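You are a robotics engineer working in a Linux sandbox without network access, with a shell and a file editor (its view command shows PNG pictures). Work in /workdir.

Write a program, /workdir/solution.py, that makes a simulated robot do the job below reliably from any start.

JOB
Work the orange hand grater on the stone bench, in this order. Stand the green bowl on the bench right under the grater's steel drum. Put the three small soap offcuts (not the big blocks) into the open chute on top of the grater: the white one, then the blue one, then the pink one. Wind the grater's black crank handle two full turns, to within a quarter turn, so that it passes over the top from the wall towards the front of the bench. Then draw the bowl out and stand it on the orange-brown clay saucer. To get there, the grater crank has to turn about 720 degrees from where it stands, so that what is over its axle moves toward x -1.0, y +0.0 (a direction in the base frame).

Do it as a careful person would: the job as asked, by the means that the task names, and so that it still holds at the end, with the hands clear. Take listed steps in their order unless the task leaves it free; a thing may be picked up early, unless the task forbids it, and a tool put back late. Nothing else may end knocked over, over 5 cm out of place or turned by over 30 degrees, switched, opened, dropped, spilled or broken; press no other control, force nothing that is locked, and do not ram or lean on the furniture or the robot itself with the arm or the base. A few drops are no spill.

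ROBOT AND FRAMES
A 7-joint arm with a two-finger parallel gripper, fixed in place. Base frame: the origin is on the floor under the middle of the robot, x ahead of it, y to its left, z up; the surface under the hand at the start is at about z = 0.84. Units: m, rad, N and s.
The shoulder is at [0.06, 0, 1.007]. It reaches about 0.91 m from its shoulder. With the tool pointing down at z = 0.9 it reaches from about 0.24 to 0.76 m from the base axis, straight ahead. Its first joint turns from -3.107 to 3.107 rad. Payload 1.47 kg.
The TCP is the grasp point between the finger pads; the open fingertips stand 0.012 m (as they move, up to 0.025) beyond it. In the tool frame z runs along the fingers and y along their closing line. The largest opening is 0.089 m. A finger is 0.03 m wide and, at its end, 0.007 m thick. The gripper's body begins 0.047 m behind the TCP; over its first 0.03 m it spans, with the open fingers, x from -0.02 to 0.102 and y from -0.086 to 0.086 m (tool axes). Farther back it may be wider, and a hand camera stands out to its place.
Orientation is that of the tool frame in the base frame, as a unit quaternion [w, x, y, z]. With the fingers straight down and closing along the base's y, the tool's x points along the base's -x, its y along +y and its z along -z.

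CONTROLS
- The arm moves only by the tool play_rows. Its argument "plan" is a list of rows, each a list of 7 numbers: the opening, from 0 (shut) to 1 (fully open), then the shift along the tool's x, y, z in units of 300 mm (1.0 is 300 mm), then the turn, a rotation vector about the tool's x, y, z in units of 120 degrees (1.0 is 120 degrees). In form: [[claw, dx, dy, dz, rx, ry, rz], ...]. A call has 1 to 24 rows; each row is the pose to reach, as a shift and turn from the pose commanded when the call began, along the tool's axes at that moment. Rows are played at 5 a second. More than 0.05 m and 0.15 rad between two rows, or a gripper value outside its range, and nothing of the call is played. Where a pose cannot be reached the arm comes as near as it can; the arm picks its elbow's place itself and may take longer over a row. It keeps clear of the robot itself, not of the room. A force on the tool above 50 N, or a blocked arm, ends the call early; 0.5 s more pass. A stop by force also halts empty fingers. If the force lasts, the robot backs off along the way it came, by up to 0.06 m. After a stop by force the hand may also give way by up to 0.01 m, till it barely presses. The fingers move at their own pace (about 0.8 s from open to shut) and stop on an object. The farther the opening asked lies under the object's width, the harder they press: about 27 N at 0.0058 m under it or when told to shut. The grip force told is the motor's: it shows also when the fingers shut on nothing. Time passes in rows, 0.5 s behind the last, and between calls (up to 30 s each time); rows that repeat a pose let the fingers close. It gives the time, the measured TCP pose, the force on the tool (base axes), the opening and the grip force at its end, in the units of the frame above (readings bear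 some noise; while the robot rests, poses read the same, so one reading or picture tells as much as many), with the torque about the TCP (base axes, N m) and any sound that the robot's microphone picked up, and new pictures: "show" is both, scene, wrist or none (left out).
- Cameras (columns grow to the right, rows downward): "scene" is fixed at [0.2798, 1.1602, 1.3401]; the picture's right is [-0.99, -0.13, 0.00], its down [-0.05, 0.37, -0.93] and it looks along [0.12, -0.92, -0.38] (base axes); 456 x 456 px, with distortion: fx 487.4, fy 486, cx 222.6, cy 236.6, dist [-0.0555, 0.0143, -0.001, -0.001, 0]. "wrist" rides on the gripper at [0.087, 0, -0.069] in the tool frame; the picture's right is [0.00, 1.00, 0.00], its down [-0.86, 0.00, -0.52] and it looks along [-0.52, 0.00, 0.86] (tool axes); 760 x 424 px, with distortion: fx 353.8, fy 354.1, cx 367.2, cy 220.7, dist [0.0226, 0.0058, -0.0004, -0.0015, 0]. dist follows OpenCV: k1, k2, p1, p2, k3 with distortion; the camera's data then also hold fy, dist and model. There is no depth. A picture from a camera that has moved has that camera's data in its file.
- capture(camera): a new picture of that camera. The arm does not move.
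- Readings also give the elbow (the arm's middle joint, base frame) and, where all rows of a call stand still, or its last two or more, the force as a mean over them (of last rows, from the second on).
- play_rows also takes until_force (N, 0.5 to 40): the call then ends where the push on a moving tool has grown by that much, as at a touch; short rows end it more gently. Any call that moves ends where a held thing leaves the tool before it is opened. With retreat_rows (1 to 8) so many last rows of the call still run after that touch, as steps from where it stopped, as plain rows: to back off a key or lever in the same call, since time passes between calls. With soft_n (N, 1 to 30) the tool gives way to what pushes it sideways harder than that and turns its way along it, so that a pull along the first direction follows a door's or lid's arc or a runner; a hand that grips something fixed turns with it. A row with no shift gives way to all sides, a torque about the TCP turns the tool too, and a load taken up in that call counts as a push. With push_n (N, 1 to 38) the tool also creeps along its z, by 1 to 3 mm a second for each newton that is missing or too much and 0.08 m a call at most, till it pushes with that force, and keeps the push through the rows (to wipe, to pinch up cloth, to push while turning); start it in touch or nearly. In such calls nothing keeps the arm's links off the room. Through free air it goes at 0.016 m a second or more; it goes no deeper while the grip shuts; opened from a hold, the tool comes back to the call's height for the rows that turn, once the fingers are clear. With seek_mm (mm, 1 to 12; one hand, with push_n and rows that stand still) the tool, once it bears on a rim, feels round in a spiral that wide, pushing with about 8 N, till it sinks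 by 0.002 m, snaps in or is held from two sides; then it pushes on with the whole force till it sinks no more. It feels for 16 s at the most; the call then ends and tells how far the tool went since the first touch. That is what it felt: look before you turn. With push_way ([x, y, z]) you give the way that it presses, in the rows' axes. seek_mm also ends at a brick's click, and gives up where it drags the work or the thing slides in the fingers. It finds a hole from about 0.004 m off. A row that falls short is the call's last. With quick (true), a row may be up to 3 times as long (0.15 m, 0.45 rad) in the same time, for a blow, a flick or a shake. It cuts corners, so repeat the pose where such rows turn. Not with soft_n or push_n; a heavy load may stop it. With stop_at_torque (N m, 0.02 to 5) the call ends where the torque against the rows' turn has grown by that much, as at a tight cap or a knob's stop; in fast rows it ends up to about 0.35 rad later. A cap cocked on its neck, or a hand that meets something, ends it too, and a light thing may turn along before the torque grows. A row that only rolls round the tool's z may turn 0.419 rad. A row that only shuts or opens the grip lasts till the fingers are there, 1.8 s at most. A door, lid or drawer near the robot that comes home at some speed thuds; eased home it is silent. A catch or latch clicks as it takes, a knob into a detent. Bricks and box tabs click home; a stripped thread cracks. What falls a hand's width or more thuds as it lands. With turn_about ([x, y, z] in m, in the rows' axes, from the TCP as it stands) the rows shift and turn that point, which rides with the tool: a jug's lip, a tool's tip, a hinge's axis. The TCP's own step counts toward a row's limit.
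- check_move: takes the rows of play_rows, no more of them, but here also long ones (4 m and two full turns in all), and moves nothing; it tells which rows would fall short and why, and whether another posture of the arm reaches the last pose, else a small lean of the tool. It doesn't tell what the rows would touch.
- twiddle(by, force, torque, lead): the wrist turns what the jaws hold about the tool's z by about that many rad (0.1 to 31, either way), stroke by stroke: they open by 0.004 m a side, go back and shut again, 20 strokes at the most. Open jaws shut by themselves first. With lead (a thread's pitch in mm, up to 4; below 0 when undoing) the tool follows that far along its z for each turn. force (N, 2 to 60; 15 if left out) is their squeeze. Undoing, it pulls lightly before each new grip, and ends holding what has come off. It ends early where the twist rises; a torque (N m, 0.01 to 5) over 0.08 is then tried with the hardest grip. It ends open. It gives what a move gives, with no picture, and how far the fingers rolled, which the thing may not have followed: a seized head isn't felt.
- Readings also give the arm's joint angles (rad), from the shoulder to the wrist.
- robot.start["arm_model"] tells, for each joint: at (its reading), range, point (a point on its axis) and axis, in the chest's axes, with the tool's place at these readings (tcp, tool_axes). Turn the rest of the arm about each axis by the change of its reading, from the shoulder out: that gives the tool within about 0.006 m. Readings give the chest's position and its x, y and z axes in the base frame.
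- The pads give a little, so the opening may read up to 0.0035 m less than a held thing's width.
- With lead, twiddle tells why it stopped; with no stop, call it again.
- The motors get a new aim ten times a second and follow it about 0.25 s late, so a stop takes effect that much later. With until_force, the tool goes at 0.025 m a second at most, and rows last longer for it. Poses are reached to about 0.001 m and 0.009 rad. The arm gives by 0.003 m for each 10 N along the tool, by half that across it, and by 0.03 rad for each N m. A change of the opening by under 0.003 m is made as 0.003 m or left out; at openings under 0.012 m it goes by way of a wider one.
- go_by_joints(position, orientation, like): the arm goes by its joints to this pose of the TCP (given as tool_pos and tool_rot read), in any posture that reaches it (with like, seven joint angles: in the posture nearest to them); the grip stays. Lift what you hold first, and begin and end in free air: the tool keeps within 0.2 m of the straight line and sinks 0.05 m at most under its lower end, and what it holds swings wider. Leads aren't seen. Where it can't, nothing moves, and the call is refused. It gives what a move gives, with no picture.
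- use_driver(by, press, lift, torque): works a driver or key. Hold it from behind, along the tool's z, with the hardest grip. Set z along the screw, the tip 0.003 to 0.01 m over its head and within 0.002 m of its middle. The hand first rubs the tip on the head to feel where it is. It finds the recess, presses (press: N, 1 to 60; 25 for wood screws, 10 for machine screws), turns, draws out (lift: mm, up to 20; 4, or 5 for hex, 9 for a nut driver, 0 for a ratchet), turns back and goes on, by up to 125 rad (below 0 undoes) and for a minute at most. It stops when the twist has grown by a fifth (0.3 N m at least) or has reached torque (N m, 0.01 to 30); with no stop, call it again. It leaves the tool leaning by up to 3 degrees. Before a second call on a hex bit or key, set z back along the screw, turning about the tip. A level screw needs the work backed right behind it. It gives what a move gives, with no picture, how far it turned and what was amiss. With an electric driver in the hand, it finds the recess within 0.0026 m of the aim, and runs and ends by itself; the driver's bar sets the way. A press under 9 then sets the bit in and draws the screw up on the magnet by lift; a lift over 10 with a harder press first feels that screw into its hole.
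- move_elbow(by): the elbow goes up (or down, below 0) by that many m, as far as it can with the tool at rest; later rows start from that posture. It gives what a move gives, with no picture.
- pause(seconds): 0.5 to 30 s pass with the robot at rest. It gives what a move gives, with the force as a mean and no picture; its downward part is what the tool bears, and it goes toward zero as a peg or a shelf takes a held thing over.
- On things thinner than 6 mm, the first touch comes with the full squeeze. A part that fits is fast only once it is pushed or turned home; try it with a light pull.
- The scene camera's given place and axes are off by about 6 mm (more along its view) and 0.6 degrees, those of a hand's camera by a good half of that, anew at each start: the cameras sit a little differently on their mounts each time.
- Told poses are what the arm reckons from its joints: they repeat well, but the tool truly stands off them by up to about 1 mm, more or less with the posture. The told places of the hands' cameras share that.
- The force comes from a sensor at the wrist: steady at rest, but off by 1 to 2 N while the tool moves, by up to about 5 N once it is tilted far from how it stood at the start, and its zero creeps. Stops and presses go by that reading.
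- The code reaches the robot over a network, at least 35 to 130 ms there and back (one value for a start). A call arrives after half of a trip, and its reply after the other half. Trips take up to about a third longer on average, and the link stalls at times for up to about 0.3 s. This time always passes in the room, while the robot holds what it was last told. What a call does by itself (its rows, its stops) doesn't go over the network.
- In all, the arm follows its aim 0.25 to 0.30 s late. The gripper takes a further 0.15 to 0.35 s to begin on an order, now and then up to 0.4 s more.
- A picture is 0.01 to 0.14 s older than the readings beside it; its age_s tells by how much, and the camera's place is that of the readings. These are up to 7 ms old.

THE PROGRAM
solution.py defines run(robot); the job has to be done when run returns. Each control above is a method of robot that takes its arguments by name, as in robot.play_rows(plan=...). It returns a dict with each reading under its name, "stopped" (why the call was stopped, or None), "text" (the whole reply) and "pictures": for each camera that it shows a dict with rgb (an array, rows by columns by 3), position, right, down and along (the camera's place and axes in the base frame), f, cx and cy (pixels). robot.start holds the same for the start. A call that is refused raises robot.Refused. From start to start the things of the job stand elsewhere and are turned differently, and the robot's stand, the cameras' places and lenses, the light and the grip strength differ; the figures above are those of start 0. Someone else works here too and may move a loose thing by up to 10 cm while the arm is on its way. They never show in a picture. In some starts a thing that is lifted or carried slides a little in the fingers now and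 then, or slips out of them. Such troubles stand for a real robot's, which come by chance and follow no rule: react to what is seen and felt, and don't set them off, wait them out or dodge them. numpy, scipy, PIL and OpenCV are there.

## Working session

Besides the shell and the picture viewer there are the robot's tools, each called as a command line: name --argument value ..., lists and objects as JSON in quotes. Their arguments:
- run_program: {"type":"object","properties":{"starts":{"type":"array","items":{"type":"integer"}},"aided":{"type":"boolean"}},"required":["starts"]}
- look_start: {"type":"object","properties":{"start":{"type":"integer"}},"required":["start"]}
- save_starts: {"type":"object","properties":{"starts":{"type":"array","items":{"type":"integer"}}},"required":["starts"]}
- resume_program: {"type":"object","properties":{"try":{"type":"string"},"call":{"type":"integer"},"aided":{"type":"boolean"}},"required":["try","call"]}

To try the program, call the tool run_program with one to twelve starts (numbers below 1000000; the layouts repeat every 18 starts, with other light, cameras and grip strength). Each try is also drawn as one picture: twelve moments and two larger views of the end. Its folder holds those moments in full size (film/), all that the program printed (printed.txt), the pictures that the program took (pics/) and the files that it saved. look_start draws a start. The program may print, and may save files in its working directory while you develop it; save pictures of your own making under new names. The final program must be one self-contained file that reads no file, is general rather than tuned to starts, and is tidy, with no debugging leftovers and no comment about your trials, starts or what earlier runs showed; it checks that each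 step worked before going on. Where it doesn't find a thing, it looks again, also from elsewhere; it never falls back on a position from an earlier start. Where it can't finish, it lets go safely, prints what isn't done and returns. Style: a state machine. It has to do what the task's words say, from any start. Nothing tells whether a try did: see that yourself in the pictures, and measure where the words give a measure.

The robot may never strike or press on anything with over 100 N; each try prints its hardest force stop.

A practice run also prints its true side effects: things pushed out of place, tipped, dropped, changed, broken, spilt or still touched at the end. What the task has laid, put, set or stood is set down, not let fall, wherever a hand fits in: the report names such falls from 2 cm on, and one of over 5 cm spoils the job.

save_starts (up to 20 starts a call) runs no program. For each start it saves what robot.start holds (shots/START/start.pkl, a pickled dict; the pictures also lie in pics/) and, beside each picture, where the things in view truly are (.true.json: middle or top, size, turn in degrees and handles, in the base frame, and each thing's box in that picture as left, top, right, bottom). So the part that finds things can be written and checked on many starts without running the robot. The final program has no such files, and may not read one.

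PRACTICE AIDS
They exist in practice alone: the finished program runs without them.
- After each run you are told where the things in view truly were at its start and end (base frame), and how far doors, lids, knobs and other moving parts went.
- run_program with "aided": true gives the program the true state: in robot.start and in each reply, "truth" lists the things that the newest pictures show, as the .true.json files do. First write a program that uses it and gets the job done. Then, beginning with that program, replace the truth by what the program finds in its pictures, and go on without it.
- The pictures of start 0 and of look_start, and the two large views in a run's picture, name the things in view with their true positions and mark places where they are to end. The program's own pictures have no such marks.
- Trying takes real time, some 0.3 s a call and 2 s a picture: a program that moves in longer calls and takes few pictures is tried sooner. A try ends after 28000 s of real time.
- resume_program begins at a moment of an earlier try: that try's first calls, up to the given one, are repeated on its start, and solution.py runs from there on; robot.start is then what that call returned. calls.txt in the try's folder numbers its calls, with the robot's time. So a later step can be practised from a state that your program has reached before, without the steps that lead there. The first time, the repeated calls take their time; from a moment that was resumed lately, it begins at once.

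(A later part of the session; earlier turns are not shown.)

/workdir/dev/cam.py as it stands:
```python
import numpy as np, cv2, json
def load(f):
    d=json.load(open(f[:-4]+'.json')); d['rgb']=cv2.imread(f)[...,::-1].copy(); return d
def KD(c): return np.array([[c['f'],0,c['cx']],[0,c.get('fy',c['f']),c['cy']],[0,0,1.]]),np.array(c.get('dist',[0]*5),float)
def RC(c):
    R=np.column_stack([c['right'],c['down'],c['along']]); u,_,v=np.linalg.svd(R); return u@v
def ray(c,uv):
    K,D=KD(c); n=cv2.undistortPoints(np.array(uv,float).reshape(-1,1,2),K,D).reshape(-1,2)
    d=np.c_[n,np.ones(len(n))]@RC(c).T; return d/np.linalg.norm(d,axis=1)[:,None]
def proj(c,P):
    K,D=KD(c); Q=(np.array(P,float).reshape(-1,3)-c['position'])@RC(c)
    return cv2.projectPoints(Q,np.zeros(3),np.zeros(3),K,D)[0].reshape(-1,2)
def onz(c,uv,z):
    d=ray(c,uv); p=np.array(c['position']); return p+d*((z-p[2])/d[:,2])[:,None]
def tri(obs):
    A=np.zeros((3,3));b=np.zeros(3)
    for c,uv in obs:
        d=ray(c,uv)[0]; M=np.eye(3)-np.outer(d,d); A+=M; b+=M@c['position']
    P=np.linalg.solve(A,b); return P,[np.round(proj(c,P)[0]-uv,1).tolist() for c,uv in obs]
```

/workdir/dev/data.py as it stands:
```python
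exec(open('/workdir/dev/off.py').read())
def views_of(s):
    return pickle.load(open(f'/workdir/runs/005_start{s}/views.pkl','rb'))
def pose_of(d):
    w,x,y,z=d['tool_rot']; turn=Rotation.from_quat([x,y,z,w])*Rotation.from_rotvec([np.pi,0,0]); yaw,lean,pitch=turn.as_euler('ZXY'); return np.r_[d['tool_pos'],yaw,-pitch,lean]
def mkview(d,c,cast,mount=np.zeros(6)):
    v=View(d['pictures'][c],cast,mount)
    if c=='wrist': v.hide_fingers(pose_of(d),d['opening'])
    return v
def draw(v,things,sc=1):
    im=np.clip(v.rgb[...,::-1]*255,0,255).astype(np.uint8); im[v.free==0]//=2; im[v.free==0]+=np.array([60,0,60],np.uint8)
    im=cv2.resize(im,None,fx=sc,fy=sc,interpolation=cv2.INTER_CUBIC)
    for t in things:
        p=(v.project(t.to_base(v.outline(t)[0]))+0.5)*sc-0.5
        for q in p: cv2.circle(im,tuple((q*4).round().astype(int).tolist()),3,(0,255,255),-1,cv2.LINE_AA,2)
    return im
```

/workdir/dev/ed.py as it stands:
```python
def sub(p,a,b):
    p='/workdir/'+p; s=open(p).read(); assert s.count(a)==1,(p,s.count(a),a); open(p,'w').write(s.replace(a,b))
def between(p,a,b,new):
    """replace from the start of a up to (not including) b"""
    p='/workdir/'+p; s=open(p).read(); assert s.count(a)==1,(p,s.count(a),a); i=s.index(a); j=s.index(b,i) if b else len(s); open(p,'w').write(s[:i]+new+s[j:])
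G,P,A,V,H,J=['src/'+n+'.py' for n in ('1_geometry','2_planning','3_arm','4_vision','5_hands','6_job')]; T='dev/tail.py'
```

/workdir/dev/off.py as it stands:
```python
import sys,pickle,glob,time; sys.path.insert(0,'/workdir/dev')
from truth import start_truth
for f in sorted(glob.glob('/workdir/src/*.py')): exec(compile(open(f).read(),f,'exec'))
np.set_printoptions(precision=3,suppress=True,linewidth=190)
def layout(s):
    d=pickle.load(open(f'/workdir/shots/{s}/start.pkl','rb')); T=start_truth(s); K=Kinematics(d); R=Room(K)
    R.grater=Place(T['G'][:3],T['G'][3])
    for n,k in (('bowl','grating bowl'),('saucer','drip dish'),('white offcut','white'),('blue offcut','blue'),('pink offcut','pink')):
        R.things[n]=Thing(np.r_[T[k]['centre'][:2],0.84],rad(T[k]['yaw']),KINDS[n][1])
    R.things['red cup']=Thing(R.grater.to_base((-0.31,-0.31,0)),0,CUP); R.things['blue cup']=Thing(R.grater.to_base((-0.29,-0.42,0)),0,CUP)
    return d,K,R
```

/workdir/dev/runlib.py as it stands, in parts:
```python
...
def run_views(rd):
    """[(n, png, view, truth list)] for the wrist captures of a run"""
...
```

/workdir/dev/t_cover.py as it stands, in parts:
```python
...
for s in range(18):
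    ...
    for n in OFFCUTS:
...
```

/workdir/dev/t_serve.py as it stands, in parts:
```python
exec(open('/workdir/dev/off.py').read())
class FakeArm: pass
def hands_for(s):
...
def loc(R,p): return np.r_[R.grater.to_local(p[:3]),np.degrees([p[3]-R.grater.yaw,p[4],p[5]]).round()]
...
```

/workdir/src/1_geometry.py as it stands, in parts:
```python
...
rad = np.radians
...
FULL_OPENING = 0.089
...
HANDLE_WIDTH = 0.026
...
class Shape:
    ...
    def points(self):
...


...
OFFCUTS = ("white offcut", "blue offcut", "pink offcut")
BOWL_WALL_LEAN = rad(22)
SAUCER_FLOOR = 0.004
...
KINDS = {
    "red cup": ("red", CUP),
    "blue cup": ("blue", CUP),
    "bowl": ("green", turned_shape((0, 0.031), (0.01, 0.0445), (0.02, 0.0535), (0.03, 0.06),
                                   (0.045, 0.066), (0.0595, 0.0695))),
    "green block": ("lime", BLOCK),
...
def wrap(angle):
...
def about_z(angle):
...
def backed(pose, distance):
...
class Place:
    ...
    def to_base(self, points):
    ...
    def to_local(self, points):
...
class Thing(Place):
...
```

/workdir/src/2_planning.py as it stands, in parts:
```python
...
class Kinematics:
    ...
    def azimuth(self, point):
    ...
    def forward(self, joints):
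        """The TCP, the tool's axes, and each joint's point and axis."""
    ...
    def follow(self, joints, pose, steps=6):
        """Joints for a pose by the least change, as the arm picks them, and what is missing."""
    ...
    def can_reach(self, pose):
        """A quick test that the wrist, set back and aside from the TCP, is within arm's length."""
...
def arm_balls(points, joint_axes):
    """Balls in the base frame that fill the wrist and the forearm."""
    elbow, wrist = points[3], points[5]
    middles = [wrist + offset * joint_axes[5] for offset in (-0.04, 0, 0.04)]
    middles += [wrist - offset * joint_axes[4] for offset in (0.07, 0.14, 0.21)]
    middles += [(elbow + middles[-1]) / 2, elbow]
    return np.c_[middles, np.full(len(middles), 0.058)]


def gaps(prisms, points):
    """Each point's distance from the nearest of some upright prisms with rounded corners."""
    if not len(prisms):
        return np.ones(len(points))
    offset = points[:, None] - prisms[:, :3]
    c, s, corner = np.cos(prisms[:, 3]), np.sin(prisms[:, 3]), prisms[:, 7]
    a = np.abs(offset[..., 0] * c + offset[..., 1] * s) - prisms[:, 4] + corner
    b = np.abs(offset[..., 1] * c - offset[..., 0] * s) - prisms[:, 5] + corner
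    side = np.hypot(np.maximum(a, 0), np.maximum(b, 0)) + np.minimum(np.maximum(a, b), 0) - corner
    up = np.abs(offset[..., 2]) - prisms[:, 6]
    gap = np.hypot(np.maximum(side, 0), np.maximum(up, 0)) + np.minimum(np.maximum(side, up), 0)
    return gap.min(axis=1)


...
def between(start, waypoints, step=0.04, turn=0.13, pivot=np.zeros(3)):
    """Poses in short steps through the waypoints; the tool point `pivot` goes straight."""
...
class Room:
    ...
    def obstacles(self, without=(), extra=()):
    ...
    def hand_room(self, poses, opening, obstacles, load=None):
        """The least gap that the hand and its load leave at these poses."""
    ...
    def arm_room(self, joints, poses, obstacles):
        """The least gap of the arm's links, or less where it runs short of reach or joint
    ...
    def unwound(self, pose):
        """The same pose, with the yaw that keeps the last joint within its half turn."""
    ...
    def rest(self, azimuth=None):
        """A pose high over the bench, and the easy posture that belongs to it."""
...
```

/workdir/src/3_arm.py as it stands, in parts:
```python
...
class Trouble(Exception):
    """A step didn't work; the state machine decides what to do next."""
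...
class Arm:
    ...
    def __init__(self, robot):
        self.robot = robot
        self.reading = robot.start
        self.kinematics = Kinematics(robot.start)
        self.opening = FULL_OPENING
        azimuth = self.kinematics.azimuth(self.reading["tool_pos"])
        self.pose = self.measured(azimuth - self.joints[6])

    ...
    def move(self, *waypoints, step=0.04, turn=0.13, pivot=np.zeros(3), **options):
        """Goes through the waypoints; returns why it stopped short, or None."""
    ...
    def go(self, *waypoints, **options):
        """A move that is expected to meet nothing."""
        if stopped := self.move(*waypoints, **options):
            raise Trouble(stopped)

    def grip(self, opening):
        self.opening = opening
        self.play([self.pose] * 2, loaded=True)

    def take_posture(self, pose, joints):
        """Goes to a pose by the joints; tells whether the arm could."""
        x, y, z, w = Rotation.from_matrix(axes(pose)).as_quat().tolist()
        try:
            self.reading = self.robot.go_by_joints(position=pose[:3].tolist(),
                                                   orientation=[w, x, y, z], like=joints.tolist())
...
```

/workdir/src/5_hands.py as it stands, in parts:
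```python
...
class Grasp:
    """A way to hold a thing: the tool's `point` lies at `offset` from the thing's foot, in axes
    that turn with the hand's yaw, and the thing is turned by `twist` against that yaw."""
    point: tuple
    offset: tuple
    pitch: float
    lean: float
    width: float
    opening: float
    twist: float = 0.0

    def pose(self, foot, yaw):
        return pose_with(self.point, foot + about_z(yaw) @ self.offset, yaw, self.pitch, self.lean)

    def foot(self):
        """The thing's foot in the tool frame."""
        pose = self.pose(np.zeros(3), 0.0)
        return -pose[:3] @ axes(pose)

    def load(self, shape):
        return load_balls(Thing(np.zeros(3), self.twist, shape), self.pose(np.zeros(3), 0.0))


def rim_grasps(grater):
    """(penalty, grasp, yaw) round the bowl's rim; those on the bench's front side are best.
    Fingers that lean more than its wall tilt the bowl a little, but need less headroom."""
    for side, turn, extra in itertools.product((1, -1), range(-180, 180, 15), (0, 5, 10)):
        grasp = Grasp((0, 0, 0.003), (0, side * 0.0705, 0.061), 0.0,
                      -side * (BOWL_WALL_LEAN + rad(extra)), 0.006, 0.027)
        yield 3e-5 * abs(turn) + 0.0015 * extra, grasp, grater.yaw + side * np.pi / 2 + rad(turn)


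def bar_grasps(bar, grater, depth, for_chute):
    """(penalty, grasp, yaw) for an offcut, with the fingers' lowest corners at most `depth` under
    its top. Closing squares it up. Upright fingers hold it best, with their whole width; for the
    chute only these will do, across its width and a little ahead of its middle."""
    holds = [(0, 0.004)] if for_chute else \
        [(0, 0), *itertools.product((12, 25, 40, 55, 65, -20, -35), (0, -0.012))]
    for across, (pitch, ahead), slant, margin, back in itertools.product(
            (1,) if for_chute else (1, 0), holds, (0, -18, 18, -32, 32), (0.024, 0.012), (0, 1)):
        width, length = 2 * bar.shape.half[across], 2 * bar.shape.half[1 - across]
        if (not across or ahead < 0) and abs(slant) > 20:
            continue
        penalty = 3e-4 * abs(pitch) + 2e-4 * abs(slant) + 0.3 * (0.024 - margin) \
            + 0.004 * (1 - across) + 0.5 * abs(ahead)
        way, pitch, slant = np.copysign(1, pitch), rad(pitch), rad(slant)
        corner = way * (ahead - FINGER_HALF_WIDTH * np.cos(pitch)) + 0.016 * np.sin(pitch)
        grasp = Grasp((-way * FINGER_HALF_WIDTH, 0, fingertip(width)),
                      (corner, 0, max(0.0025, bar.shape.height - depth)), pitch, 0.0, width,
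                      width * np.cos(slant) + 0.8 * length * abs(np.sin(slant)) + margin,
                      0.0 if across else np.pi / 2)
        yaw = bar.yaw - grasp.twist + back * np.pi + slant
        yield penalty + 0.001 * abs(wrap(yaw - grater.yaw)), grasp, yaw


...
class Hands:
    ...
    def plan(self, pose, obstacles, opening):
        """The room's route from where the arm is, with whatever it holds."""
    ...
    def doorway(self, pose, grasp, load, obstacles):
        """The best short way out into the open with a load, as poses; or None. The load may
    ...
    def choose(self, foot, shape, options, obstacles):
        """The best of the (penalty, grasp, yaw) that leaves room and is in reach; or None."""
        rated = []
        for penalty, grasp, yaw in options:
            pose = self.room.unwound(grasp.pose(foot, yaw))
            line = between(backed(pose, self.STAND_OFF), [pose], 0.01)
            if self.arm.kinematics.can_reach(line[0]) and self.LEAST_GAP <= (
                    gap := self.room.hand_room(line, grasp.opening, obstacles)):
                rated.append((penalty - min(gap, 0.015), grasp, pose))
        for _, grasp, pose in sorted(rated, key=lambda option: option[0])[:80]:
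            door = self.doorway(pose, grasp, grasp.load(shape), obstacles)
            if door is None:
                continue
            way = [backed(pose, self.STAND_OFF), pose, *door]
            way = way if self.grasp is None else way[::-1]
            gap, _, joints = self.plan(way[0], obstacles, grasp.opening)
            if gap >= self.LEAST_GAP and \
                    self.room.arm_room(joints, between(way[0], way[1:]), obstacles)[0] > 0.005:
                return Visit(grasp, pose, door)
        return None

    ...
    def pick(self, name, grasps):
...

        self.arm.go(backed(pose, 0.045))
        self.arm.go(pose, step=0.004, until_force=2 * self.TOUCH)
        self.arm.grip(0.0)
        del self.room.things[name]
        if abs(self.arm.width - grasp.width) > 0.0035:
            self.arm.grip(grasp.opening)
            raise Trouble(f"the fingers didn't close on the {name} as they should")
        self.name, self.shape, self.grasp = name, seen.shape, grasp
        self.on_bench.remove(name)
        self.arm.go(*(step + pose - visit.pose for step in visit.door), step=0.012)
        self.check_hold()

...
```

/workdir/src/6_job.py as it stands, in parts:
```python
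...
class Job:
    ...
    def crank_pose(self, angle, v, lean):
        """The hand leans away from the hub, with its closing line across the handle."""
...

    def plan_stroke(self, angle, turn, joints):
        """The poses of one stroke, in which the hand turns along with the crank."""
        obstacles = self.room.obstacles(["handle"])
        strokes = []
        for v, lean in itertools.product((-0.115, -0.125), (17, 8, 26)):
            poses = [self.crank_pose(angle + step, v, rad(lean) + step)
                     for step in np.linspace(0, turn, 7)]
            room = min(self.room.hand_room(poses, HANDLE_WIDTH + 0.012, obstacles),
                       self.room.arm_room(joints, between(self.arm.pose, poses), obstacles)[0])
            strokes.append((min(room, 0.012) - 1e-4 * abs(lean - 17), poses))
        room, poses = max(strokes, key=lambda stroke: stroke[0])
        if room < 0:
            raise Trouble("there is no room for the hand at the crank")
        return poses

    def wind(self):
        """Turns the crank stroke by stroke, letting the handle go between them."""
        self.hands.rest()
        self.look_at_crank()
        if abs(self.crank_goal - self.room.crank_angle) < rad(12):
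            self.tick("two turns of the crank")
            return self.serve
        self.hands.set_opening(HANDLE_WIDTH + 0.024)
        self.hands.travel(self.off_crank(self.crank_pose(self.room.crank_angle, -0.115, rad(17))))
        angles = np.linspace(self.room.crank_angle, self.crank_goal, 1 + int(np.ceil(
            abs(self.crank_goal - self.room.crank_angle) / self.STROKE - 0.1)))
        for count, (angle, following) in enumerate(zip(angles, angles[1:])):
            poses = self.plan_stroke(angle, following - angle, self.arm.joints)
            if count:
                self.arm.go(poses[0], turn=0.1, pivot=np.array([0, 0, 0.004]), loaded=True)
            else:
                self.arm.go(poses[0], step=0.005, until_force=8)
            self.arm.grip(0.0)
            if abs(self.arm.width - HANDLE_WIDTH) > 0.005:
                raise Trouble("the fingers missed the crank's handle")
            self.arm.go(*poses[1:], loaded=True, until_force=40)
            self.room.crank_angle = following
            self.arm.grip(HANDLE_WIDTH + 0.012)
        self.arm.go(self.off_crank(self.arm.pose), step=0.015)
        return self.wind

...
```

```bash
cd /workdir && cat > dev/t_c53.py <<'E'
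exec(open('/workdir/dev/t_serve.py').read().split("if __name__")[0])
h=hands_for(17); R=h.room; K=R.kinematics
d=pickle.load(open('/workdir/shots/17/start.pkl','rb'))
print([l for l in open('runs/019_start53/log.txt') if 'graterat' in l], R.grater)
for q in ([-0.54,0.86,0.5,1.12,-0.4,1.23,2.36],[-0.56,0.86,0.53,1.12,-0.43,1.23,2.37]):
    tcp,tool,pts,ax=K.forward(np.array(q))
    print('tcp',R.grater.to_local(tcp),'wrist',R.grater.to_local(pts[5]),'elbow',R.grater.to_local(pts[3]))
    print('ax5',ax[4]@about_z(R.grater.yaw),'ax6',ax[5]@about_z(R.grater.yaw))
    ob=R.obstacles()
    for off in np.arange(0,0.3,0.03):
        c=pts[5]-off*ax[4]
        print(round(off,2),R.grater.to_local(c),[round(gaps(ob,(c+s*ax[5])[None])[0],3) for s in (-0.04,0,0.04)])
# q7 prediction
pose,j=R.rest()
R.things['bowl']=b=Thing(R.grater.to_base((-0.306,-0.067,0)),0,KINDS['bowl'][1])
del R.things['white offcut']
h.arm.joints=np.array([-0.52,-0.6,-0.01,1.83,0,1.57,0]); 
v=h.choose(b.origin,b.shape,list(rim_grasps(R.grater)),R.obstacles(['bowl']))
print(loc(R,v.pose))
p=backed(v.pose,0.09)
gap,w,jj=h.plan(p,R.obstacles(),0.027); print(gap,[loc(R,x) for x in w],jj)
q=h.arm.joints
for x in between(h.arm.pose,w):
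    q=K.follow(q,x)[0]; print(loc(R,x),q)
print(K.limits)
E
python dev/t_c53.py
```

```text
['   graterat 0.5263 -0.2868 0.8396 -0.7951\n'] Place(origin=array([ 0.527, -0.287,  0.84 ]), yaw=np.float64(-0.7853981633974483))
tcp [0.049 0.217 0.038] wrist [-0.013  0.164  0.284] elbow [-0.295 -0.042  0.323]
ax5 [ 0.716  0.624 -0.314] ax6 [-0.659  0.752 -0.007]
0.0 [-0.013  0.164  0.284] [np.float64(0.077), np.float64(0.107), np.float64(0.135)]
0.03 [-0.035  0.146  0.293] [np.float64(0.06), np.float64(0.09), np.float64(0.12)]
0.06 [-0.056  0.127  0.302] [np.float64(0.048), np.float64(0.075), np.float64(0.108)]
0.09 [-0.078  0.108  0.312] [np.float64(0.042), np.float64(0.069), np.float64(0.105)]
0.12 [-0.099  0.09   0.321] [np.float64(0.053), np.float64(0.076), np.float64(0.109)]
0.15 [-0.121  0.071  0.331] [np.float64(0.073), np.float64(0.092), np.float64(0.121)]
0.18 [-0.142  0.052  0.34 ] [np.float64(0.094), np.float64(0.114), np.float64(0.139)]
0.21 [-0.164  0.033  0.35 ] [np.float64(0.116), np.float64(0.138), np.float64(0.16)]
0.24 [-0.185  0.015  0.359] [np.float64(0.139), np.float64(0.161), np.float64(0.184)]
0.27 [-0.207 -0.004  0.368] [np.float64(0.162), np.float64(0.184), np.float64(0.207)]
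tcp [0.052 0.215 0.043] wrist [-0.013  0.162  0.287] elbow [-0.294 -0.045  0.324]
ax5 [ 0.714  0.63  -0.304] ax6 [-0.665  0.746 -0.015]
0.0 [-0.013  0.162  0.287] [np.float64(0.075), np.float64(0.104), np.float64(0.134)]
0.03 [-0.034  0.143  0.296] [np.float64(0.059), np.float64(0.087), np.float64(0.117)]
0.06 [-0.055  0.124  0.305] [np.float64(0.048), np.float64(0.073), np.float64(0.106)]
0.09 [-0.077  0.105  0.315] [np.float64(0.044), np.float64(0.068), np.float64(0.102)]
0.12 [-0.098  0.086  0.324] [np.float64(0.055), np.float64(0.075), np.float64(0.108)]
0.15 [-0.12   0.067  0.333] [np.float64(0.074), np.float64(0.093), np.float64(0.12)]
0.18 [-0.141  0.048  0.342] [np.float64(0.095), np.float64(0.115), np.float64(0.138)]
0.21 [-0.163  0.029  0.351] [np.float64(0.117), np.float64(0.138), np.float64(0.16)]
0.24 [-0.184  0.01   0.36 ] [np.float64(0.139), np.float64(0.161), np.float64(0.183)]
0.27 [-0.205 -0.009  0.369] [np.float64(0.162), np.float64(0.184), np.float64(0.207)]
[  -0.357   -0.016    0.064 -135.       0.      22.   ]
0.02241752526814868 [array([  -0.38 ,    0.007,    0.147, -135.   ,    0.   ,   22.   ])] [-1.023 -1.641  0.79   2.689  0.57   1.695  2.384]
[-0.22  -0.044  0.41   8.    19.     1.   ] [-0.553 -0.625  0.026  1.873 -0.007  1.558  0.109]
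[-0.226 -0.042  0.399  3.    18.     2.   ] [-0.582 -0.648  0.057  1.913 -0.003  1.555  0.211]
[-0.233 -0.04   0.389 -3.    18.     3.   ] [-0.611 -0.672  0.087  1.953  0.002  1.55   0.311]
[-0.239 -0.038  0.378 -9.    17.     3.   ] [-0.639 -0.696  0.115  1.991  0.011  1.547  0.409]
[ -0.246  -0.036   0.368 -14.     16.      4.   ] [-0.667 -0.72   0.142  2.03   0.023  1.544  0.505]
[ -0.252  -0.034   0.357 -20.     15.      5.   ] [-0.694 -0.747  0.168  2.068  0.038  1.54   0.6  ]
[ -0.258  -0.032   0.347 -26.     15.      6.   ] [-0.721 -0.774  0.194  2.107  0.054  1.535  0.694]
[ -0.265  -0.03    0.336 -32.     14.      7.   ] [-0.747 -0.804  0.219  2.146  0.073  1.53   0.786]
[ -0.271  -0.028   0.326 -37.     13.      8.   ] [-0.773 -0.835  0.243  2.185  0.093  1.525  0.876]
[ -0.278  -0.026   0.315 -43.     12.      8.   ] [-0.798 -0.869  0.268  2.224  0.116  1.521  0.966]
[ -0.284  -0.024   0.305 -49.     12.      9.   ] [-0.823 -0.904  0.292  2.263  0.139  1.516  1.054]
[ -0.291  -0.022   0.294 -55.     11.     10.   ] [-0.847 -0.942  0.317  2.302  0.164  1.512  1.141]
[ -0.297  -0.019   0.284 -60.     10.     11.   ] [-0.87  -0.983  0.342  2.341  0.189  1.508  1.228]
[ -0.303  -0.017   0.273 -66.      9.     12.   ] [-0.892 -1.025  0.368  2.38   0.216  1.506  1.314]
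[ -0.31   -0.015   0.263 -72.      8.     13.   ] [-0.912 -1.07   0.394  2.417  0.244  1.505  1.399]
[ -0.316  -0.013   0.252 -78.      8.     14.   ] [-0.932 -1.118  0.422  2.454  0.272  1.507  1.485]
[ -0.323  -0.011   0.242 -83.      7.     14.   ] [-0.949 -1.167  0.451  2.489  0.301  1.511  1.571]
[ -0.329  -0.009   0.231 -89.      6.     15.   ] [-0.965 -1.218  0.482  2.523  0.331  1.517  1.657]
[ -0.335  -0.007   0.221 -95.      5.     16.   ] [-0.979 -1.271  0.514  2.554  0.361  1.527  1.745]
[  -0.342   -0.005    0.21  -101.       5.      17.   ] [-0.991 -1.325  0.548  2.583  0.391  1.54   1.833]
[  -0.348   -0.003    0.2   -106.       4.      18.   ] [-1.001 -1.379  0.584  2.61   0.422  1.557  1.922]
[  -0.355   -0.001    0.189 -112.       3.      19.   ] [-1.009 -1.434  0.621  2.633  0.452  1.578  2.013]
[  -0.361    0.001    0.179 -118.       2.      19.   ] [-1.015 -1.488  0.661  2.652  0.482  1.602  2.104]
[  -0.368    0.003    0.168 -124.       2.      20.   ] [-1.019 -1.541  0.703  2.669  0.512  1.629  2.197]
[  -0.374    0.005    0.158 -129.       1.      21.   ] [-1.021 -1.592  0.746  2.681  0.541  1.66   2.29 ]
[  -0.38     0.007    0.147 -135.       0.      22.   ] [-1.023 -1.641  0.79   2.689  0.57   1.695  2.384]
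[[-3.054  3.054]
 [-2.025  2.059]
 [-3.054  3.054]
 [-0.052  3.159]
 [-3.054  3.054]
 [-1.658  3.107]
 [-3.054  3.054]]
```

```bash
cd /workdir && ls runs/019_start53 runs/019_start53/film | head -40
```

```text
runs/019_start53:
calls.txt
film
film.png
log.txt
pics
printed.txt
solution.py

runs/019_start53/film:
00_0s.png
01_17s.png
02_39s.png
03_61s.png
04_96s.png
05_128s.png
06_157s.png
07_198s.png
08_270s.png
09_345s.png
10_404s.png
11_499s.png
```

```bash
cd /workdir && grep -h "stopped in\|left the\|slip" runs/01[3-9]*/log.txt | sed 's/.*q\[[^]]*\]//' | sed 's/[0-9.]\+/N/g' | sort | uniq -c | sort -rn | head; n=$(grep -n "== wind" runs/019_start51/log.txt | head -1 | cut -d: -f1); sed -n "$n,+75p" runs/019_start51/log.txt | grep -v "n2 " | cut -c1-160
```

```text
    138  N stopped in row N: the force on the tool changed by as much as was ask 
      9 !! travel Trouble('stopped in row N: the held thing left the tool; the commanded pose is now the measured one')
      9 !! feed Trouble('stopped in row N: the held thing left the tool; the commanded pose is now the measured one')
      8 !! drop_in_chute Trouble('stopped in row N: the held thing left the tool; the commanded pose is now the measured one')
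      8  N stopped in row N: the force on the tool changed by as much as was aske 
      7   stopped in row N: the held thing left the tool; the commanded pose is  
      3   stopped in row N: the held thing left the tool; the commanded pose is 
      1 !! shift_offcut Trouble('stopped in row N: the held thing left the tool; the commanded pose is now the measured one')
      1 !! set_down Trouble('stopped in row N: the held thing left the tool; the commanded pose is now the measured one')
      1 !! put_aside Trouble('stopped in row N: the held thing left the tool; the commanded pose is now the measured one')
== wind
== rest
#143 t320 n9 [-0.316 -0.131  0.421 25.    20.     0.   ] w0.0888 F[ 0.4  0.1 -0.3] q[ 0.6  -0.61 -0.09  1.84 -0.08  1.56  0.08]   
== look_at_crank
#144 t322 n7 [-0.082 -0.101  0.402  0.    43.    -0.   ] w0.0888 F[ 0.2 -0.3 -0.3] q[ 0.43 -0.18 -0.04  1.76 -0.36  0.88  0.52]   
#145 capture wrist bowl[-0.026  0.004  0.03 ]t0 white[-0.01   0.036  0.254]t9 blue[-0.01  -0.036  0.256]t9 pink[-0.003  0.     0.259]t9 saucer[-0.285  0.15   0.
#146 t324 n5 [-0.15  -0.127  0.371  9.    63.    -0.   ] w0.0888 F[ 0.8 -0.5  0.1] q[ 0.34 -0.58 -0.06  2.42 -0.58  0.24  0.59]   
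#147 capture wrist bowl[-0.026  0.004  0.03 ]t0 white[-0.01   0.036  0.254]t9 blue[-0.01  -0.036  0.256]t9 pink[-0.003  0.     0.259]t9 saucer[-0.285  0.15   0.
== read_crank
   crank 0.0
== travel
#149 t331 n20 [  0.007  -0.118   0.286 -64.      2.     13.   ] w0.0501 F[ 0.2 -0.2  0.1] q[ 0.15  0.46  0.13  1.03 -0.04  1.43  1.38]   
#150 t334 n7 [  0.064  -0.116   0.257 -90.    -20.     17.   ] w0.0501 F[ 0.2 -0.5  0.1] q[0.04 0.55 0.15 1.07 0.24 1.19 1.62]   
#151 t337 n12 [  0.078  -0.117   0.203 -90.    -20.     17.   ] w0.0501 F[0.7 0.1 0.2] q[0.04 0.59 0.14 1.15 0.26 1.09 1.58] 8  
#153 t341 n6 [  0.064  -0.117   0.248 -90.    -20.     53.   ] w0.0263 F[ 5.7  0.2 -0.9] q[-0.1   0.24  0.37  1.84  0.64  0.14  1.02] 40  
#155 t345 n7 [  0.064  -0.116   0.251 -90.    -20.     17.   ] w0.0381 F[-0.3 -0.7 -0.3] q[0.04 0.55 0.14 1.08 0.25 1.19 1.61]   
#157 t350 n6 [  0.024  -0.116   0.278 -90.    -20.     53.   ] w0.0263 F[ 6.2 -0.5  1.1] q[-0.01  0.08  0.28  1.95  0.7   0.18  1.02] 40  
#159 t354 n7 [  0.024  -0.115   0.279 -90.    -20.     17.   ] w0.0381 F[ 0.2 -0.4  0. ] q[0.03 0.38 0.15 1.25 0.26 1.18 1.62]   
#161 t358 n6 [ -0.026  -0.116   0.28  -90.    -20.     54.   ] w0.0263 F[ 5.6 -0.2  1.9] q[ 0.09 -0.08  0.2   2.12  0.8   0.18  0.96] 40  
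#163 t363 n7 [ -0.026  -0.116   0.28  -90.    -20.     17.   ] w0.0381 F[ 0.1 -0.3 -0.1] q[-0.01  0.18  0.18  1.52  0.3   1.11  1.59]   
#165 t367 n6 [ -0.066  -0.117   0.251 -90.    -20.     54.   ] w0.0263 F[ 4.5 -1.8  2.4] q[ 0.22 -0.17  0.12  2.28  1.    0.1   0.79] 40  
#167 t371 n7 [ -0.066  -0.116   0.251 -90.    -20.     17.   ] w0.0381 F[-0.4 -0.7  0.3] q[-0.02  0.04  0.2   1.78  0.34  1.    1.56]   
#169 t376 n6 [ -0.082  -0.117   0.205 -90.    -20.     53.   ] w0.0263 F[ 3.8 -1.7  2.2] q[ 0.34 -0.13  0.07  2.3   1.45  0.02  0.36] 40  
#171 t379 n7 [ -0.08   -0.116   0.204 -90.    -20.     17.   ] w0.0381 F[ 0.  -0.4  0. ] q[0.02 0.   0.16 1.95 0.38 0.87 1.51]   
#173 t384 n6 [ -0.068  -0.116   0.158 -90.    -20.     53.   ] w0.0263 F[ 0.7 -0.9  4.2] q[ 0.23  0.    0.15  2.19  1.98  0.04 -0.19] 40  
#175 t387 n7 [ -0.065  -0.116   0.157 -90.    -20.     17.   ] w0.0381 F[ 0.  -0.3  0.1] q[0.11 0.09 0.08 1.98 0.42 0.76 1.45]   
#177 t392 n6 [ -0.029  -0.116   0.126 -89.    -19.     53.   ] w0.0263 F[-2.8 -2.1  0.1] q[ 0.1   0.18  0.24  2.04  2.15  0.06 -0.42] 40  
#179 t396 n7 [ -0.025  -0.116   0.127 -90.    -20.     17.   ] w0.0381 F[-0.2  0.   0. ] q[0.12 0.25 0.06 1.86 0.43 0.74 1.42]   
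#181 t400 n6 [  0.022  -0.116   0.124 -89.    -20.     53.   ] w0.0263 F[-2.2 -0.7  0.3] q[-0.2   0.37  0.58  1.84  2.   -0.05 -0.39] 40  
!! wind Trouble('there is no room for the hand at the crank')
== get_clear
#183 t406 n17 [ -0.038  -0.144   0.171 -90.    -20.     53.   ] w0.0381 F[ 0.4 -0.5  0.3] q[-0.42  0.04  0.73  2.16  1.68  0.09  0.05] 12.0  
== wind
== rest
#184 t410 n20 [-0.236 -0.135  0.349 -8.     9.    15.   ] w0.0381 F[-0.2  0.1 -0.4] q[-0.46 -0.47  0.48  1.86  0.45  1.51  0.17]   
#185 t413 n8 [-0.315 -0.132  0.421 25.    20.    -0.   ] w0.0381 F[ 0.1 -0.6 -0.3] q[-0.3  -0.67  0.35  1.8   0.35  1.64 -0.34]   
#186 go_by_joints {'position': [0.35976693684182987, 0.13832576179714481, 1.26], 'orientation': [-0.037226859220566094, 0.961911099237915, 0.21112400989906438, 
== look_at_crank
#187 t417 n7 [-0.083 -0.101  0.402  0.    43.    -0.   ] w0.0381 F[ 0.3 -0.6  0.2] q[ 0.24 -0.18  0.13  1.77 -0.3   0.87  0.49]   
#189 capture wrist bowl[-0.026  0.004  0.03 ]t0 white[-0.01   0.036  0.255]t6 blue[-0.01  -0.035  0.256]t6 pink[-0.01   0.     0.258]t6 saucer[-0.285  0.15   0.
#190 t420 n5 [-0.151 -0.127  0.371 10.    63.     0.   ] w0.0888 F[ 0.7 -0.5 -0.1] q[ 0.24 -0.59  0.04  2.44 -0.4   0.2   0.45]   
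#191 capture wrist bowl[-0.026  0.004  0.03 ]t0 white[-0.01   0.036  0.255]t6 blue[-0.01  -0.035  0.256]t6 pink[-0.01   0.     0.258]t6 saucer[-0.285  0.15   0.
== read_crank
   crank 286.0
== travel
#193 t428 n21 [ -0.17   -0.119   0.244 -64.      2.     13.   ] w0.0501 F[ 0.1  0.1 -0.4] q[-0.05 -0.22  0.34  2.    0.09  1.14  1.38]   
#194 t431 n12 [  0.005  -0.115   0.179 -90.    -20.     17.   ] w0.0501 F[-0.2 -0.2  0.4] q[-0.05  0.31  0.24  1.63  0.29  0.88  1.54]   
#195 t434 n12 [  0.021  -0.126   0.126 -90.    -20.     17.   ] w0.0501 F[-0.1  0.3  0. ] q[-0.06  0.4   0.24  1.67  0.31  0.77  1.48] 8  
#197 t439 n6 [  0.061  -0.127   0.153 -90.    -20.     53.   ] w0.0272 F[-1.2 -2.  -5.4] q[-0.44  0.46  0.81  1.95  0.73 -0.14  0.76] 40  
#199 t443 n7 [  0.062  -0.116   0.155 -90.    -20.     17.   ] w0.0375 F[ 0.5 -0.9 -0.3] q[0.04 0.53 0.13 1.38 0.3  0.92 1.52]   
#201 t447 n6 [  0.077  -0.117   0.2   -90.    -20.     53.   ] w0.0263 F[ 2.  -1.6 -1.2] q[-0.16  0.36  0.47  1.84  0.68  0.04  0.93] 40  
#203 t451 n7 [  0.079  -0.117   0.202 -90.    -20.     17.   ] w0.0381 F[ 0.5 -0.7 -0.5] q[0.07 0.59 0.1  1.15 0.29 1.08 1.56]   
```

```bash
cd /workdir && n=$(grep -n "== serve" runs/019_start43/log.txt | head -1 | cut -d: -f1); sed -n "$n,+70p" runs/019_start43/log.txt | sed 's/ q\[[^]]*\]//' | cut -c1-150
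```

```text
== serve
== pick_bowl
== pick bowl
== rest
#208 t414 n7 [-0.261 -0.055  0.419 13.    20.    -0.   ] w0.0888 F[-0.4 -0.8  0. ]   
#209 capture wrist bowl[-0.027  0.     0.031]t0 white[-0.012  0.035  0.255]t8 blue[-0.011 -0.034  0.257]t8 pink[-0.011  0.     0.259]t8 saucer[-0.27  
   see saucer [-0.268  0.221  0.   ] yaw 44 s1.00 h0.013 err 4.4
== choose
   visit [ -0.098  -0.001   0.064  90.      0.    -22.   ] open 0.027 door [-0.158 -0.001  0.089] 0.2s
#210 t418 n2 [-0.261 -0.055  0.42  13.    20.    -0.   ] w0.0268 F[-0.4 -0.7 -0.2]   
== travel
#211 t422 n16 [ -0.131  -0.001   0.149  90.     -0.    -22.   ] w0.0268 F[-0.3 -0.6  0. ]   
#212 capture wrist bowl[-0.027  0.     0.031]t0 white[-0.012  0.035  0.255]t8 blue[-0.011 -0.034  0.257]t8 pink[-0.011  0.     0.259]t8 saucer[-0.27  
   see bowl [-0.027 -0.001  0.   ] yaw 43 s0.99 h0.0595 err 1.3
#213 t424 n2 [ -0.115  -0.002   0.105  90.      0.    -22.   ] w0.0268 F[ 0.4 -0.6 -0.5]   
#214 t426 n12 [ -0.098  -0.      0.064  90.      0.    -22.   ] w0.0268 F[ 0.2 -0.4  0.3] 6.0  
#215 t428 n2 [ -0.098  -0.      0.064  90.      0.    -22.   ] w0.0056 F[ 0.3 -0.5  0.2]   
#216 t430 n8 [ -0.159  -0.001   0.088  90.     -0.    -22.   ] w0.0056 F[ 0.1 -0.5 -0.9]   
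== choose
   visit [ -0.339   0.22    0.068  90.      0.    -22.   ] open 0.027 door [-0.339  0.22   0.093] 0.1s
== travel
#217 t434 n14 [ -0.339   0.221   0.099  90.      0.    -22.   ] w0.0056 F[ 0.  -0.5 -0.6]   
== find_saucer_with_bowl_in_hand
#218 capture wrist bowl[-0.268  0.22   0.073]t7 white[-0.012  0.035  0.255]t8 blue[-0.011 -0.034  0.257]t8 pink[-0.011  0.     0.259]t8 saucer[-0.27  
== find_saucer
   -> [-0.27   0.225  0.   ] 0.72
   -> [-0.27   0.225  0.   ] 0.72
== travel
#219 t435 n1 [ -0.342   0.224   0.093  90.      0.    -22.   ] w0.0056 F[-0.1 -0.6 -0.4]   
== set_down
#220 t436 n3 [ -0.342   0.225   0.082  91.      0.    -22.   ] w0.0056 F[-0.2 -0.6 -0.7] 6.0  
#221 t439 n14 [ -0.341   0.225   0.065  90.      0.    -22.   ] w0.0056 F[ 0.3 -0.3  0.4] 3.0 stopped in row 11: the force on the tool changed by as m
#222 t440 n2 [ -0.341   0.225   0.065  90.      0.    -22.   ] w0.0268 F[ 0.2 -0.4  0.1]   
#223 t442 n4 [ -0.353   0.224   0.093  90.      0.    -22.   ] w0.0268 F[ 0.2 -0.3 -0.1]   
#224 t443 n2 [ -0.375   0.224   0.151  91.     -0.    -22.   ] w0.0268 F[ 0.  -0.2 -0.3]   
== check_saucer
#225 capture wrist bowl[-0.267  0.224  0.035]t0 white[-0.012  0.035  0.255]t8 blue[-0.011 -0.034  0.257]t8 pink[-0.011  0.     0.259]t8 saucer[-0.27  
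   see bowl [-0.267  0.223  0.004] yaw 43 s0.99 h0.0595 err 0.7
#226 capture wrist bowl[-0.267  0.224  0.035]t0 white[-0.012  0.035  0.255]t8 blue[-0.011 -0.034  0.257]t8 pink[-0.011  0.     0.259]t8 saucer[-0.27  
== find_saucer
== serve
== pick_bowl
== pick bowl
== rest
#227 t448 n17 [-0.262 -0.055  0.42  13.    20.     0.   ] w0.0268 F[-0.2 -0.1 -0.3]   
#228 go_by_joints {'position': [0.33964573510796764, -0.17512119734969508, 1.26], 'orientation': [0.047964110224355275, 0.9464948629110803, -0.2720179
#229 capture wrist bowl[-0.267  0.224  0.035]t0 white[-0.012  0.035  0.255]t8 blue[-0.011 -0.034  0.257]t8 pink[-0.011  0.     0.259]t8 saucer[-0.27  
   see bowl [-0.267  0.224  0.   ] yaw 46 s1.00 h0.0595 err 0.2
== choose
   visit [ -0.338   0.224   0.064  90.      0.    -22.   ] open 0.027 door [-0.338  0.224  0.104] 0.3s
== travel
#230 t454 n16 [ -0.371   0.224   0.147  90.     -0.    -22.   ] w0.0268 F[ 0.1 -0.7  0. ]   
#231 capture wrist bowl[-0.267  0.224  0.035]t0 white[-0.012  0.035  0.255]t8 blue[-0.011 -0.034  0.257]t8 pink[-0.011  0.     0.259]t8 saucer[-0.27  
   see bowl [-0.264  0.222  0.   ] yaw 47 s0.98 h0.0595 err 2.7
#232 t456 n2 [ -0.353   0.222   0.106  90.     -0.    -22.   ] w0.0268 F[-0.1 -0.2 -0.3]   
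#233 t459 n12 [ -0.336   0.222   0.064  90.     -0.    -22.   ] w0.0268 F[ 0.  -0.4 -0.2] 6.0  
#234 t461 n2 [ -0.336   0.222   0.064  90.     -0.    -22.   ] w0.0048 F[ 0.1 -0.5 -0.2]   
#235 t463 n5 [ -0.336   0.223   0.104  90.      0.    -22.   ] w0.0048 F[ 0.  -0.3 -0.8]   
== choose
   visit [ -0.342   0.225   0.068  90.      0.    -22.   ] open 0.027 door [-0.342  0.225  0.093] 0.1s
== travel
#236 t464 n1 [ -0.341   0.225   0.098  90.     -0.    -22.   ] w0.0048 F[-0.5 -0.1 -0.7]   
== find_saucer_with_bowl_in_hand
#237 capture wrist bowl[-0.271  0.224  0.078]t7 white[-0.012  0.035  0.255]t8 blue[-0.011 -0.034  0.257]t8 pink[-0.011  0.     0.259]t8 saucer[-0.27  
== find_saucer
   -> [-0.27   0.225  0.   ] 0.66
   -> [-0.27   0.225  0.   ] 0.66
== travel
#238 t464 n1 [ -0.342   0.225   0.093  90.     -0.    -22.   ] w0.0048 F[-0.4 -0.3 -0.6]   
== set_down
#239 t466 n2 [ -0.341   0.226   0.083  90.      1.    -22.   ] w0.0048 F[-0.2 -0.7 -1. ] 6.0  
```

```bash
cd /workdir && cat > /tmp/e1.py <<'E'
exec(open('/workdir/dev/ed.py').read())
# arm balls: the link that carries the wrist stands out to one side
between(P,'    elbow, wrist = points[3], points[5]\n','def gaps(','''    elbow, wrist = points[3], points[5]
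    middles = [wrist - back * joint_axes[4] + aside * joint_axes[5]
               for back, aside in ((0, -0.045), (0, 0), (0, 0.04), (0.05, -0.038), (0.1, -0.028),
                                   (0.07, 0), (0.14, -0.008), (0.21, 0))]
    middles += [(elbow + middles[-1]) / 2, elbow]
    return np.c_[middles, np.full(len(middles), 0.058)]


''')
# remember where the arm got stuck
sub(A,'''        self.opening = FULL_OPENING
        azimuth''','''        self.opening = FULL_OPENING
        self.stuck_at = []
        azimuth''')
sub(A,'''        if stopped := self.move(*waypoints, **options):
            raise Trouble(stopped)
''','''        if stopped := self.move(*waypoints, **options):
            if "left the tool" not in stopped:
                self.stuck_at.append(waypoints[-1])
            raise Trouble(stopped)

    def reluctance(self, pose):
        """A penalty for a pose that winds the last joint far, or is like one that has failed."""
        wound = abs(pose[3] - self.kinematics.azimuth(pose))
        failures = sum(np.linalg.norm(pose[:3] - stuck[:3]) < 0.12
                       and abs(wrap(pose[3] - stuck[3])) < rad(40) for stuck in self.stuck_at)
        return 0.03 * max(0, wound - 2.2) + 0.02 * failures
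''')
sub(H,'''                rated.append((penalty - min(gap, 0.015), grasp, pose))''',
'''                rated.append((penalty + self.arm.reluctance(pose) - min(gap, 0.015), grasp, pose))''')
# bowl tilt
sub(G,'BOWL_WALL_LEAN = rad(22)','BOWL_WALL_LEAN = rad(15)')
sub(H,'''    that turn with the hand's yaw, and the thing is turned by `twist` against that yaw."""''',
'''    that turn with the hand's yaw, and the thing is turned by `twist` against that yaw. Closing
    the fingers adds `swing` to the offset."""''')
sub(H,'''    twist: float = 0.0

    def pose''','''    twist: float = 0.0
    swing: tuple = (0, 0, 0)

    def closed(self):
        return replace(self, offset=tuple(np.add(self.offset, self.swing)), swing=(0, 0, 0))

    def pose''')
between(H,'    for side, turn, extra in itertools.product((1, -1)','def bar_grasps','''    for side, turn, tilt in itertools.product((1, -1), range(-180, 180, 15), rad([4, 9, 14])):
        grasp = Grasp((0, 0, 0.003), (0, side * 0.0705, 0.061), 0.0,
                      -side * (BOWL_WALL_LEAN + tilt), 0.006, 0.027,
                      swing=(0, side * 0.035 * tilt, -0.03 * tilt))
        yield 3e-5 * abs(turn) + 0.08 * tilt, grasp, grater.yaw + side * np.pi / 2 + rad(turn)


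''')
sub(H,'self.name, self.shape, self.grasp = name, seen.shape, grasp','self.name, self.shape, self.grasp = name, seen.shape, grasp.closed()')
# crank: keep the wrist bent
between(J,'        strokes = []\n','        room, poses = max(strokes','''        strokes = []
        for v, lean in itertools.product((-0.115, -0.125), (17, 8, -1, 26)):
            poses = [self.crank_pose(angle + step, v, rad(lean) + step)
                     for step in np.linspace(0, turn, 7)]
            room, joints = self.room.arm_room(self.arm.joints, between(self.arm.pose, poses),
                                              obstacles)
            room = min(room, self.room.hand_room(poses, HANDLE_WIDTH + 0.012, obstacles))
            straight_wrist = max(0, 0.3 - abs(joints[5]))
            strokes.append((min(room, 0.012) - 1e-4 * abs(lean - 17) - 0.02 * straight_wrist,
                            room, poses))
''')
sub(J,'room, poses = max(strokes','_, room, poses = max(strokes')
sub(J,'def plan_stroke(self, angle, turn, joints):','def plan_stroke(self, angle, turn):')
sub(J,'self.plan_stroke(angle, following - angle, self.arm.joints)','self.plan_stroke(angle, following - angle)')
E
python /tmp/e1.py && sed -i 's/^class FakeArm: pass/class FakeArm:\n    stuck_at=[]; reluctance=Arm.reluctance/' dev/t_serve.py && (python dev/t_serve.py & python dev/t_cover.py > /tmp/cover.txt; wait; cat /tmp/cover.txt)
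```

```text
0 [(90, -19), (90, -19), (90, -24), (90, -29), (90, -19), (90, -24), (90, -24)]
1 [(90, -19), (90, -19), (90, -24), (90, -29), (90, -19), (90, -24), (90, -24)]
2 [(90, -19), (90, -19), (90, -24), (90, -29), (90, -19), (90, -24), (90, -24)]
3 [(90, -19), (90, -19), (90, -24), (90, -29), (90, -19), (-90, 24), (-90, 24)]
4 [(90, -19), (90, -19), (90, -24), (90, -29), (90, -19), (90, -24), (90, -24)]
5 [(90, -19), (90, -19), (90, -24), (90, -29), (90, -19), (90, -24), (90, -24)]
6 [(90, -19), (90, -19), (90, -24), (90, -29), (90, -19), (90, -24), (90, -24)]
7 [(90, -19), (-90, 19), (90, -24), (90, -29), (90, -19), (90, -24), (90, -24)]
8 [(90, -19), (90, -19), (90, -24), (90, -29), (90, -19), (90, -24), (90, -24)]
9 [(90, -19), (90, -19), (-90, 24), (90, -29), (90, -19), (-90, 24), (-90, 24)]
10 [(90, -19), (90, -19), (90, -24), (90, -29), (90, -19), (90, -24), (90, -24)]
11 [(90, -19), (90, -19), (90, -24), (90, -29), (90, -19), (90, -24), (90, -24)]
12 [(90, -19), (90, -19), (90, -24), (90, -29), (90, -19), (90, -24), (90, -24)]
13 [(90, -19), (90, -19), (90, -24), (90, -29), (90, -19), (90, -24), (90, -24)]
14 [(90, -19), (90, -19), (90, -24), (90, -29), (90, -19), (90, -24), (90, -24)]
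15 [(90, -19), (90, -19), (90, -24), (90, -29), (90, -19), (90, -24), (90, -24)]
16 [(90, -19), (90, -19), (90, -24), (90, -29), (90, -19), (90, -24), (90, -24)]
17 [(90, -19), (90, -19), (90, -24), (90, -29), (90, -19), (-90, 24), (-90, 24)]
0 whit STAGE [-0.108  0.366] [-3. 12.] 0.4s | blue direct 40 | pink direct 143
1 whit STAGE [-0.059  0.313] [ 6. 12.] 0.9s | blue direct -3 | pink direct -12
2 whit direct 19 | blue direct 101 | pink direct 78
3 whit direct 15 | blue direct -19 | pink direct 7
4 whit STAGE [-0.077  0.102] [37. 25.] 0.6s | blue direct 84 | pink direct 63
5 whit STAGE [-0.128  0.008] [-61.  12.] 0.7s | blue direct 57 | pink direct 42
6 whit STAGE [-0.054  0.147] [129. -20.] 2.6s | blue direct -16 | pink direct 71
7 whit direct -7 | blue direct 18 | pink direct -7
8 whit STAGE [-0.097  0.071] [112. -20.] 0.6s | blue direct -10 | pink direct 77
9 whit direct -37 | blue direct -67 | pink STAGE [0.021 0.052] [-58.  65.] 0.5s
10 whit STAGE [-0.095 -0.01 ] [92. 40.] 0.6s | blue direct -48 | pink direct 107
11 whit direct 39 | blue direct -57 | pink STAGE [-0.039 -0.285] [-130.  -35.] 0.6s
12 whit direct 88 | blue direct 123 | pink STAGE [-0.109 -0.012] [128. -20.] 0.6s
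13 whit STAGE [-0.09  -0.049] [-112.  -20.] 0.6s | blue direct -3 | pink direct -52
14 whit direct 37 | blue direct 50 | pink direct -7
15 whit STAGE [-0.186  0.289] [45. 12.] 0.4s | blue direct -9 | pink STAGE [-0.046 -0.392] [-137.  -20.] 0.6s
16 whit direct 4 | blue direct 9 | pink direct 73
17 whit STAGE [0.046 0.214] NONE 1.1s | blue direct -40 | pink direct -6
```

```bash
cd /workdir && cat > dev/t_sauc.py <<'E'
exec(open('/workdir/dev/runlib.py').read())
from PIL import Image
ims=[]
for rd in sorted(glob.glob('runs/01[89]_*')):
    recs=[r for r in run_views(rd) if r[5]=='check_saucer']
    if recs:
        ims.append(np.array(Image.open(recs[0][1]).convert('RGB'))[::2,::2]); print(rd,recs[0][1])
while len(ims)%3: ims.append(ims[0]*0)
Image.fromarray(np.vstack([np.hstack(ims[i:i+3]) for i in range(0,len(ims),3)])).save('/tmp/sauc.png')
E
python dev/t_sauc.py
```

```text
runs/018_start44 runs/018_start44/pics/379_wrist.png
runs/018_start45 runs/018_start45/pics/292_wrist.png
runs/018_start48 runs/018_start48/pics/381_wrist.png
runs/018_start49 runs/018_start49/pics/282_wrist.png
runs/019_start37 runs/019_start37/pics/279_wrist.png
runs/019_start42 runs/019_start42/pics/321_wrist.png
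runs/019_start43 runs/019_start43/pics/265_wrist.png
runs/019_start46 runs/019_start46/pics/282_wrist.png
runs/019_start51 runs/019_start51/pics/327_wrist.png
```

```bash
cd /workdir && cat > dev/t_c53.py <<'E'
exec(open('/workdir/dev/t_serve.py').read().split("if __name__")[0])
h=hands_for(17); R=h.room; K=R.kinematics
ob=R.obstacles(['white offcut'])
for q in ([-0.54,0.86,0.5,1.12,-0.4,1.23,2.36],[-0.56,0.86,0.53,1.12,-0.43,1.23,2.37],[-0.3,0.81,0.09,1.15,-0.08,1.18,-0.87]):
    tcp,tool,pts,ax=K.forward(np.array(q))
    b=arm_balls(pts,ax); print(gaps(ob,b[:,:3])-b[:,3])
t=R.things['white offcut']
res=[]
for pen,g,yaw in bar_grasps(t,R.grater,0.02,False):
    pose=R.unwound(g.pose(t.origin,yaw)); line=between(backed(pose,0.09),[pose],0.01)
    gap=R.hand_room(line,g.opening,ob)
    if not K.can_reach(line[0]) or gap<0.002: continue
    door=h.doorway(pose,g,g.load(t.shape),ob)
    if door is None: res.append((pen-min(gap,.015),loc(R,pose)[3:5],'nodoor')); continue
    way=[backed(pose,0.09),pose,*door]
    g2,_,j=h.plan(way[0],ob,g.opening)
    res.append((pen-min(gap,.015),loc(R,pose)[3:5],round(gap,3),round(g2,3),round(R.arm_room(j,between(way[0],way[1:]),ob)[0],3)))
res.sort(key=lambda r:r[0])
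for r in res[:100]: print(*r)
print(len(res))
E
python dev/t_c53.py | cut -c1-100 | awk 'NR<45 || NR>98'
```

```text
[ 0.015  0.049  0.077 -0.005 -0.008  0.013  0.023  0.08   0.133  0.194]
[ 0.013  0.046  0.076 -0.006 -0.008  0.012  0.023  0.08   0.133  0.193]
[0.022 0.06  0.073 0.006 0.01  0.033 0.045 0.1   0.155 0.214]
0.0028646668920553533 [-93.   0.] 0.006 0.006 -0.02
0.004332090229331707 [87.  0.] 0.005 0.005 0.003
0.006933567782773219 [87. 12.] 0.006 0.007 -0.032
0.007127553295481224 [-93.   0.] 0.006 0.006 -0.02
0.007932090229331706 [87.  0.] 0.005 0.005 0.003
0.010533567782773222 [87. 12.] 0.006 0.007 -0.032
0.012305536307857946 [87. 12.] 0.006 0.01 -0.039
0.015905536307857945 [87. 12.] 0.006 0.01 -0.039
8
```

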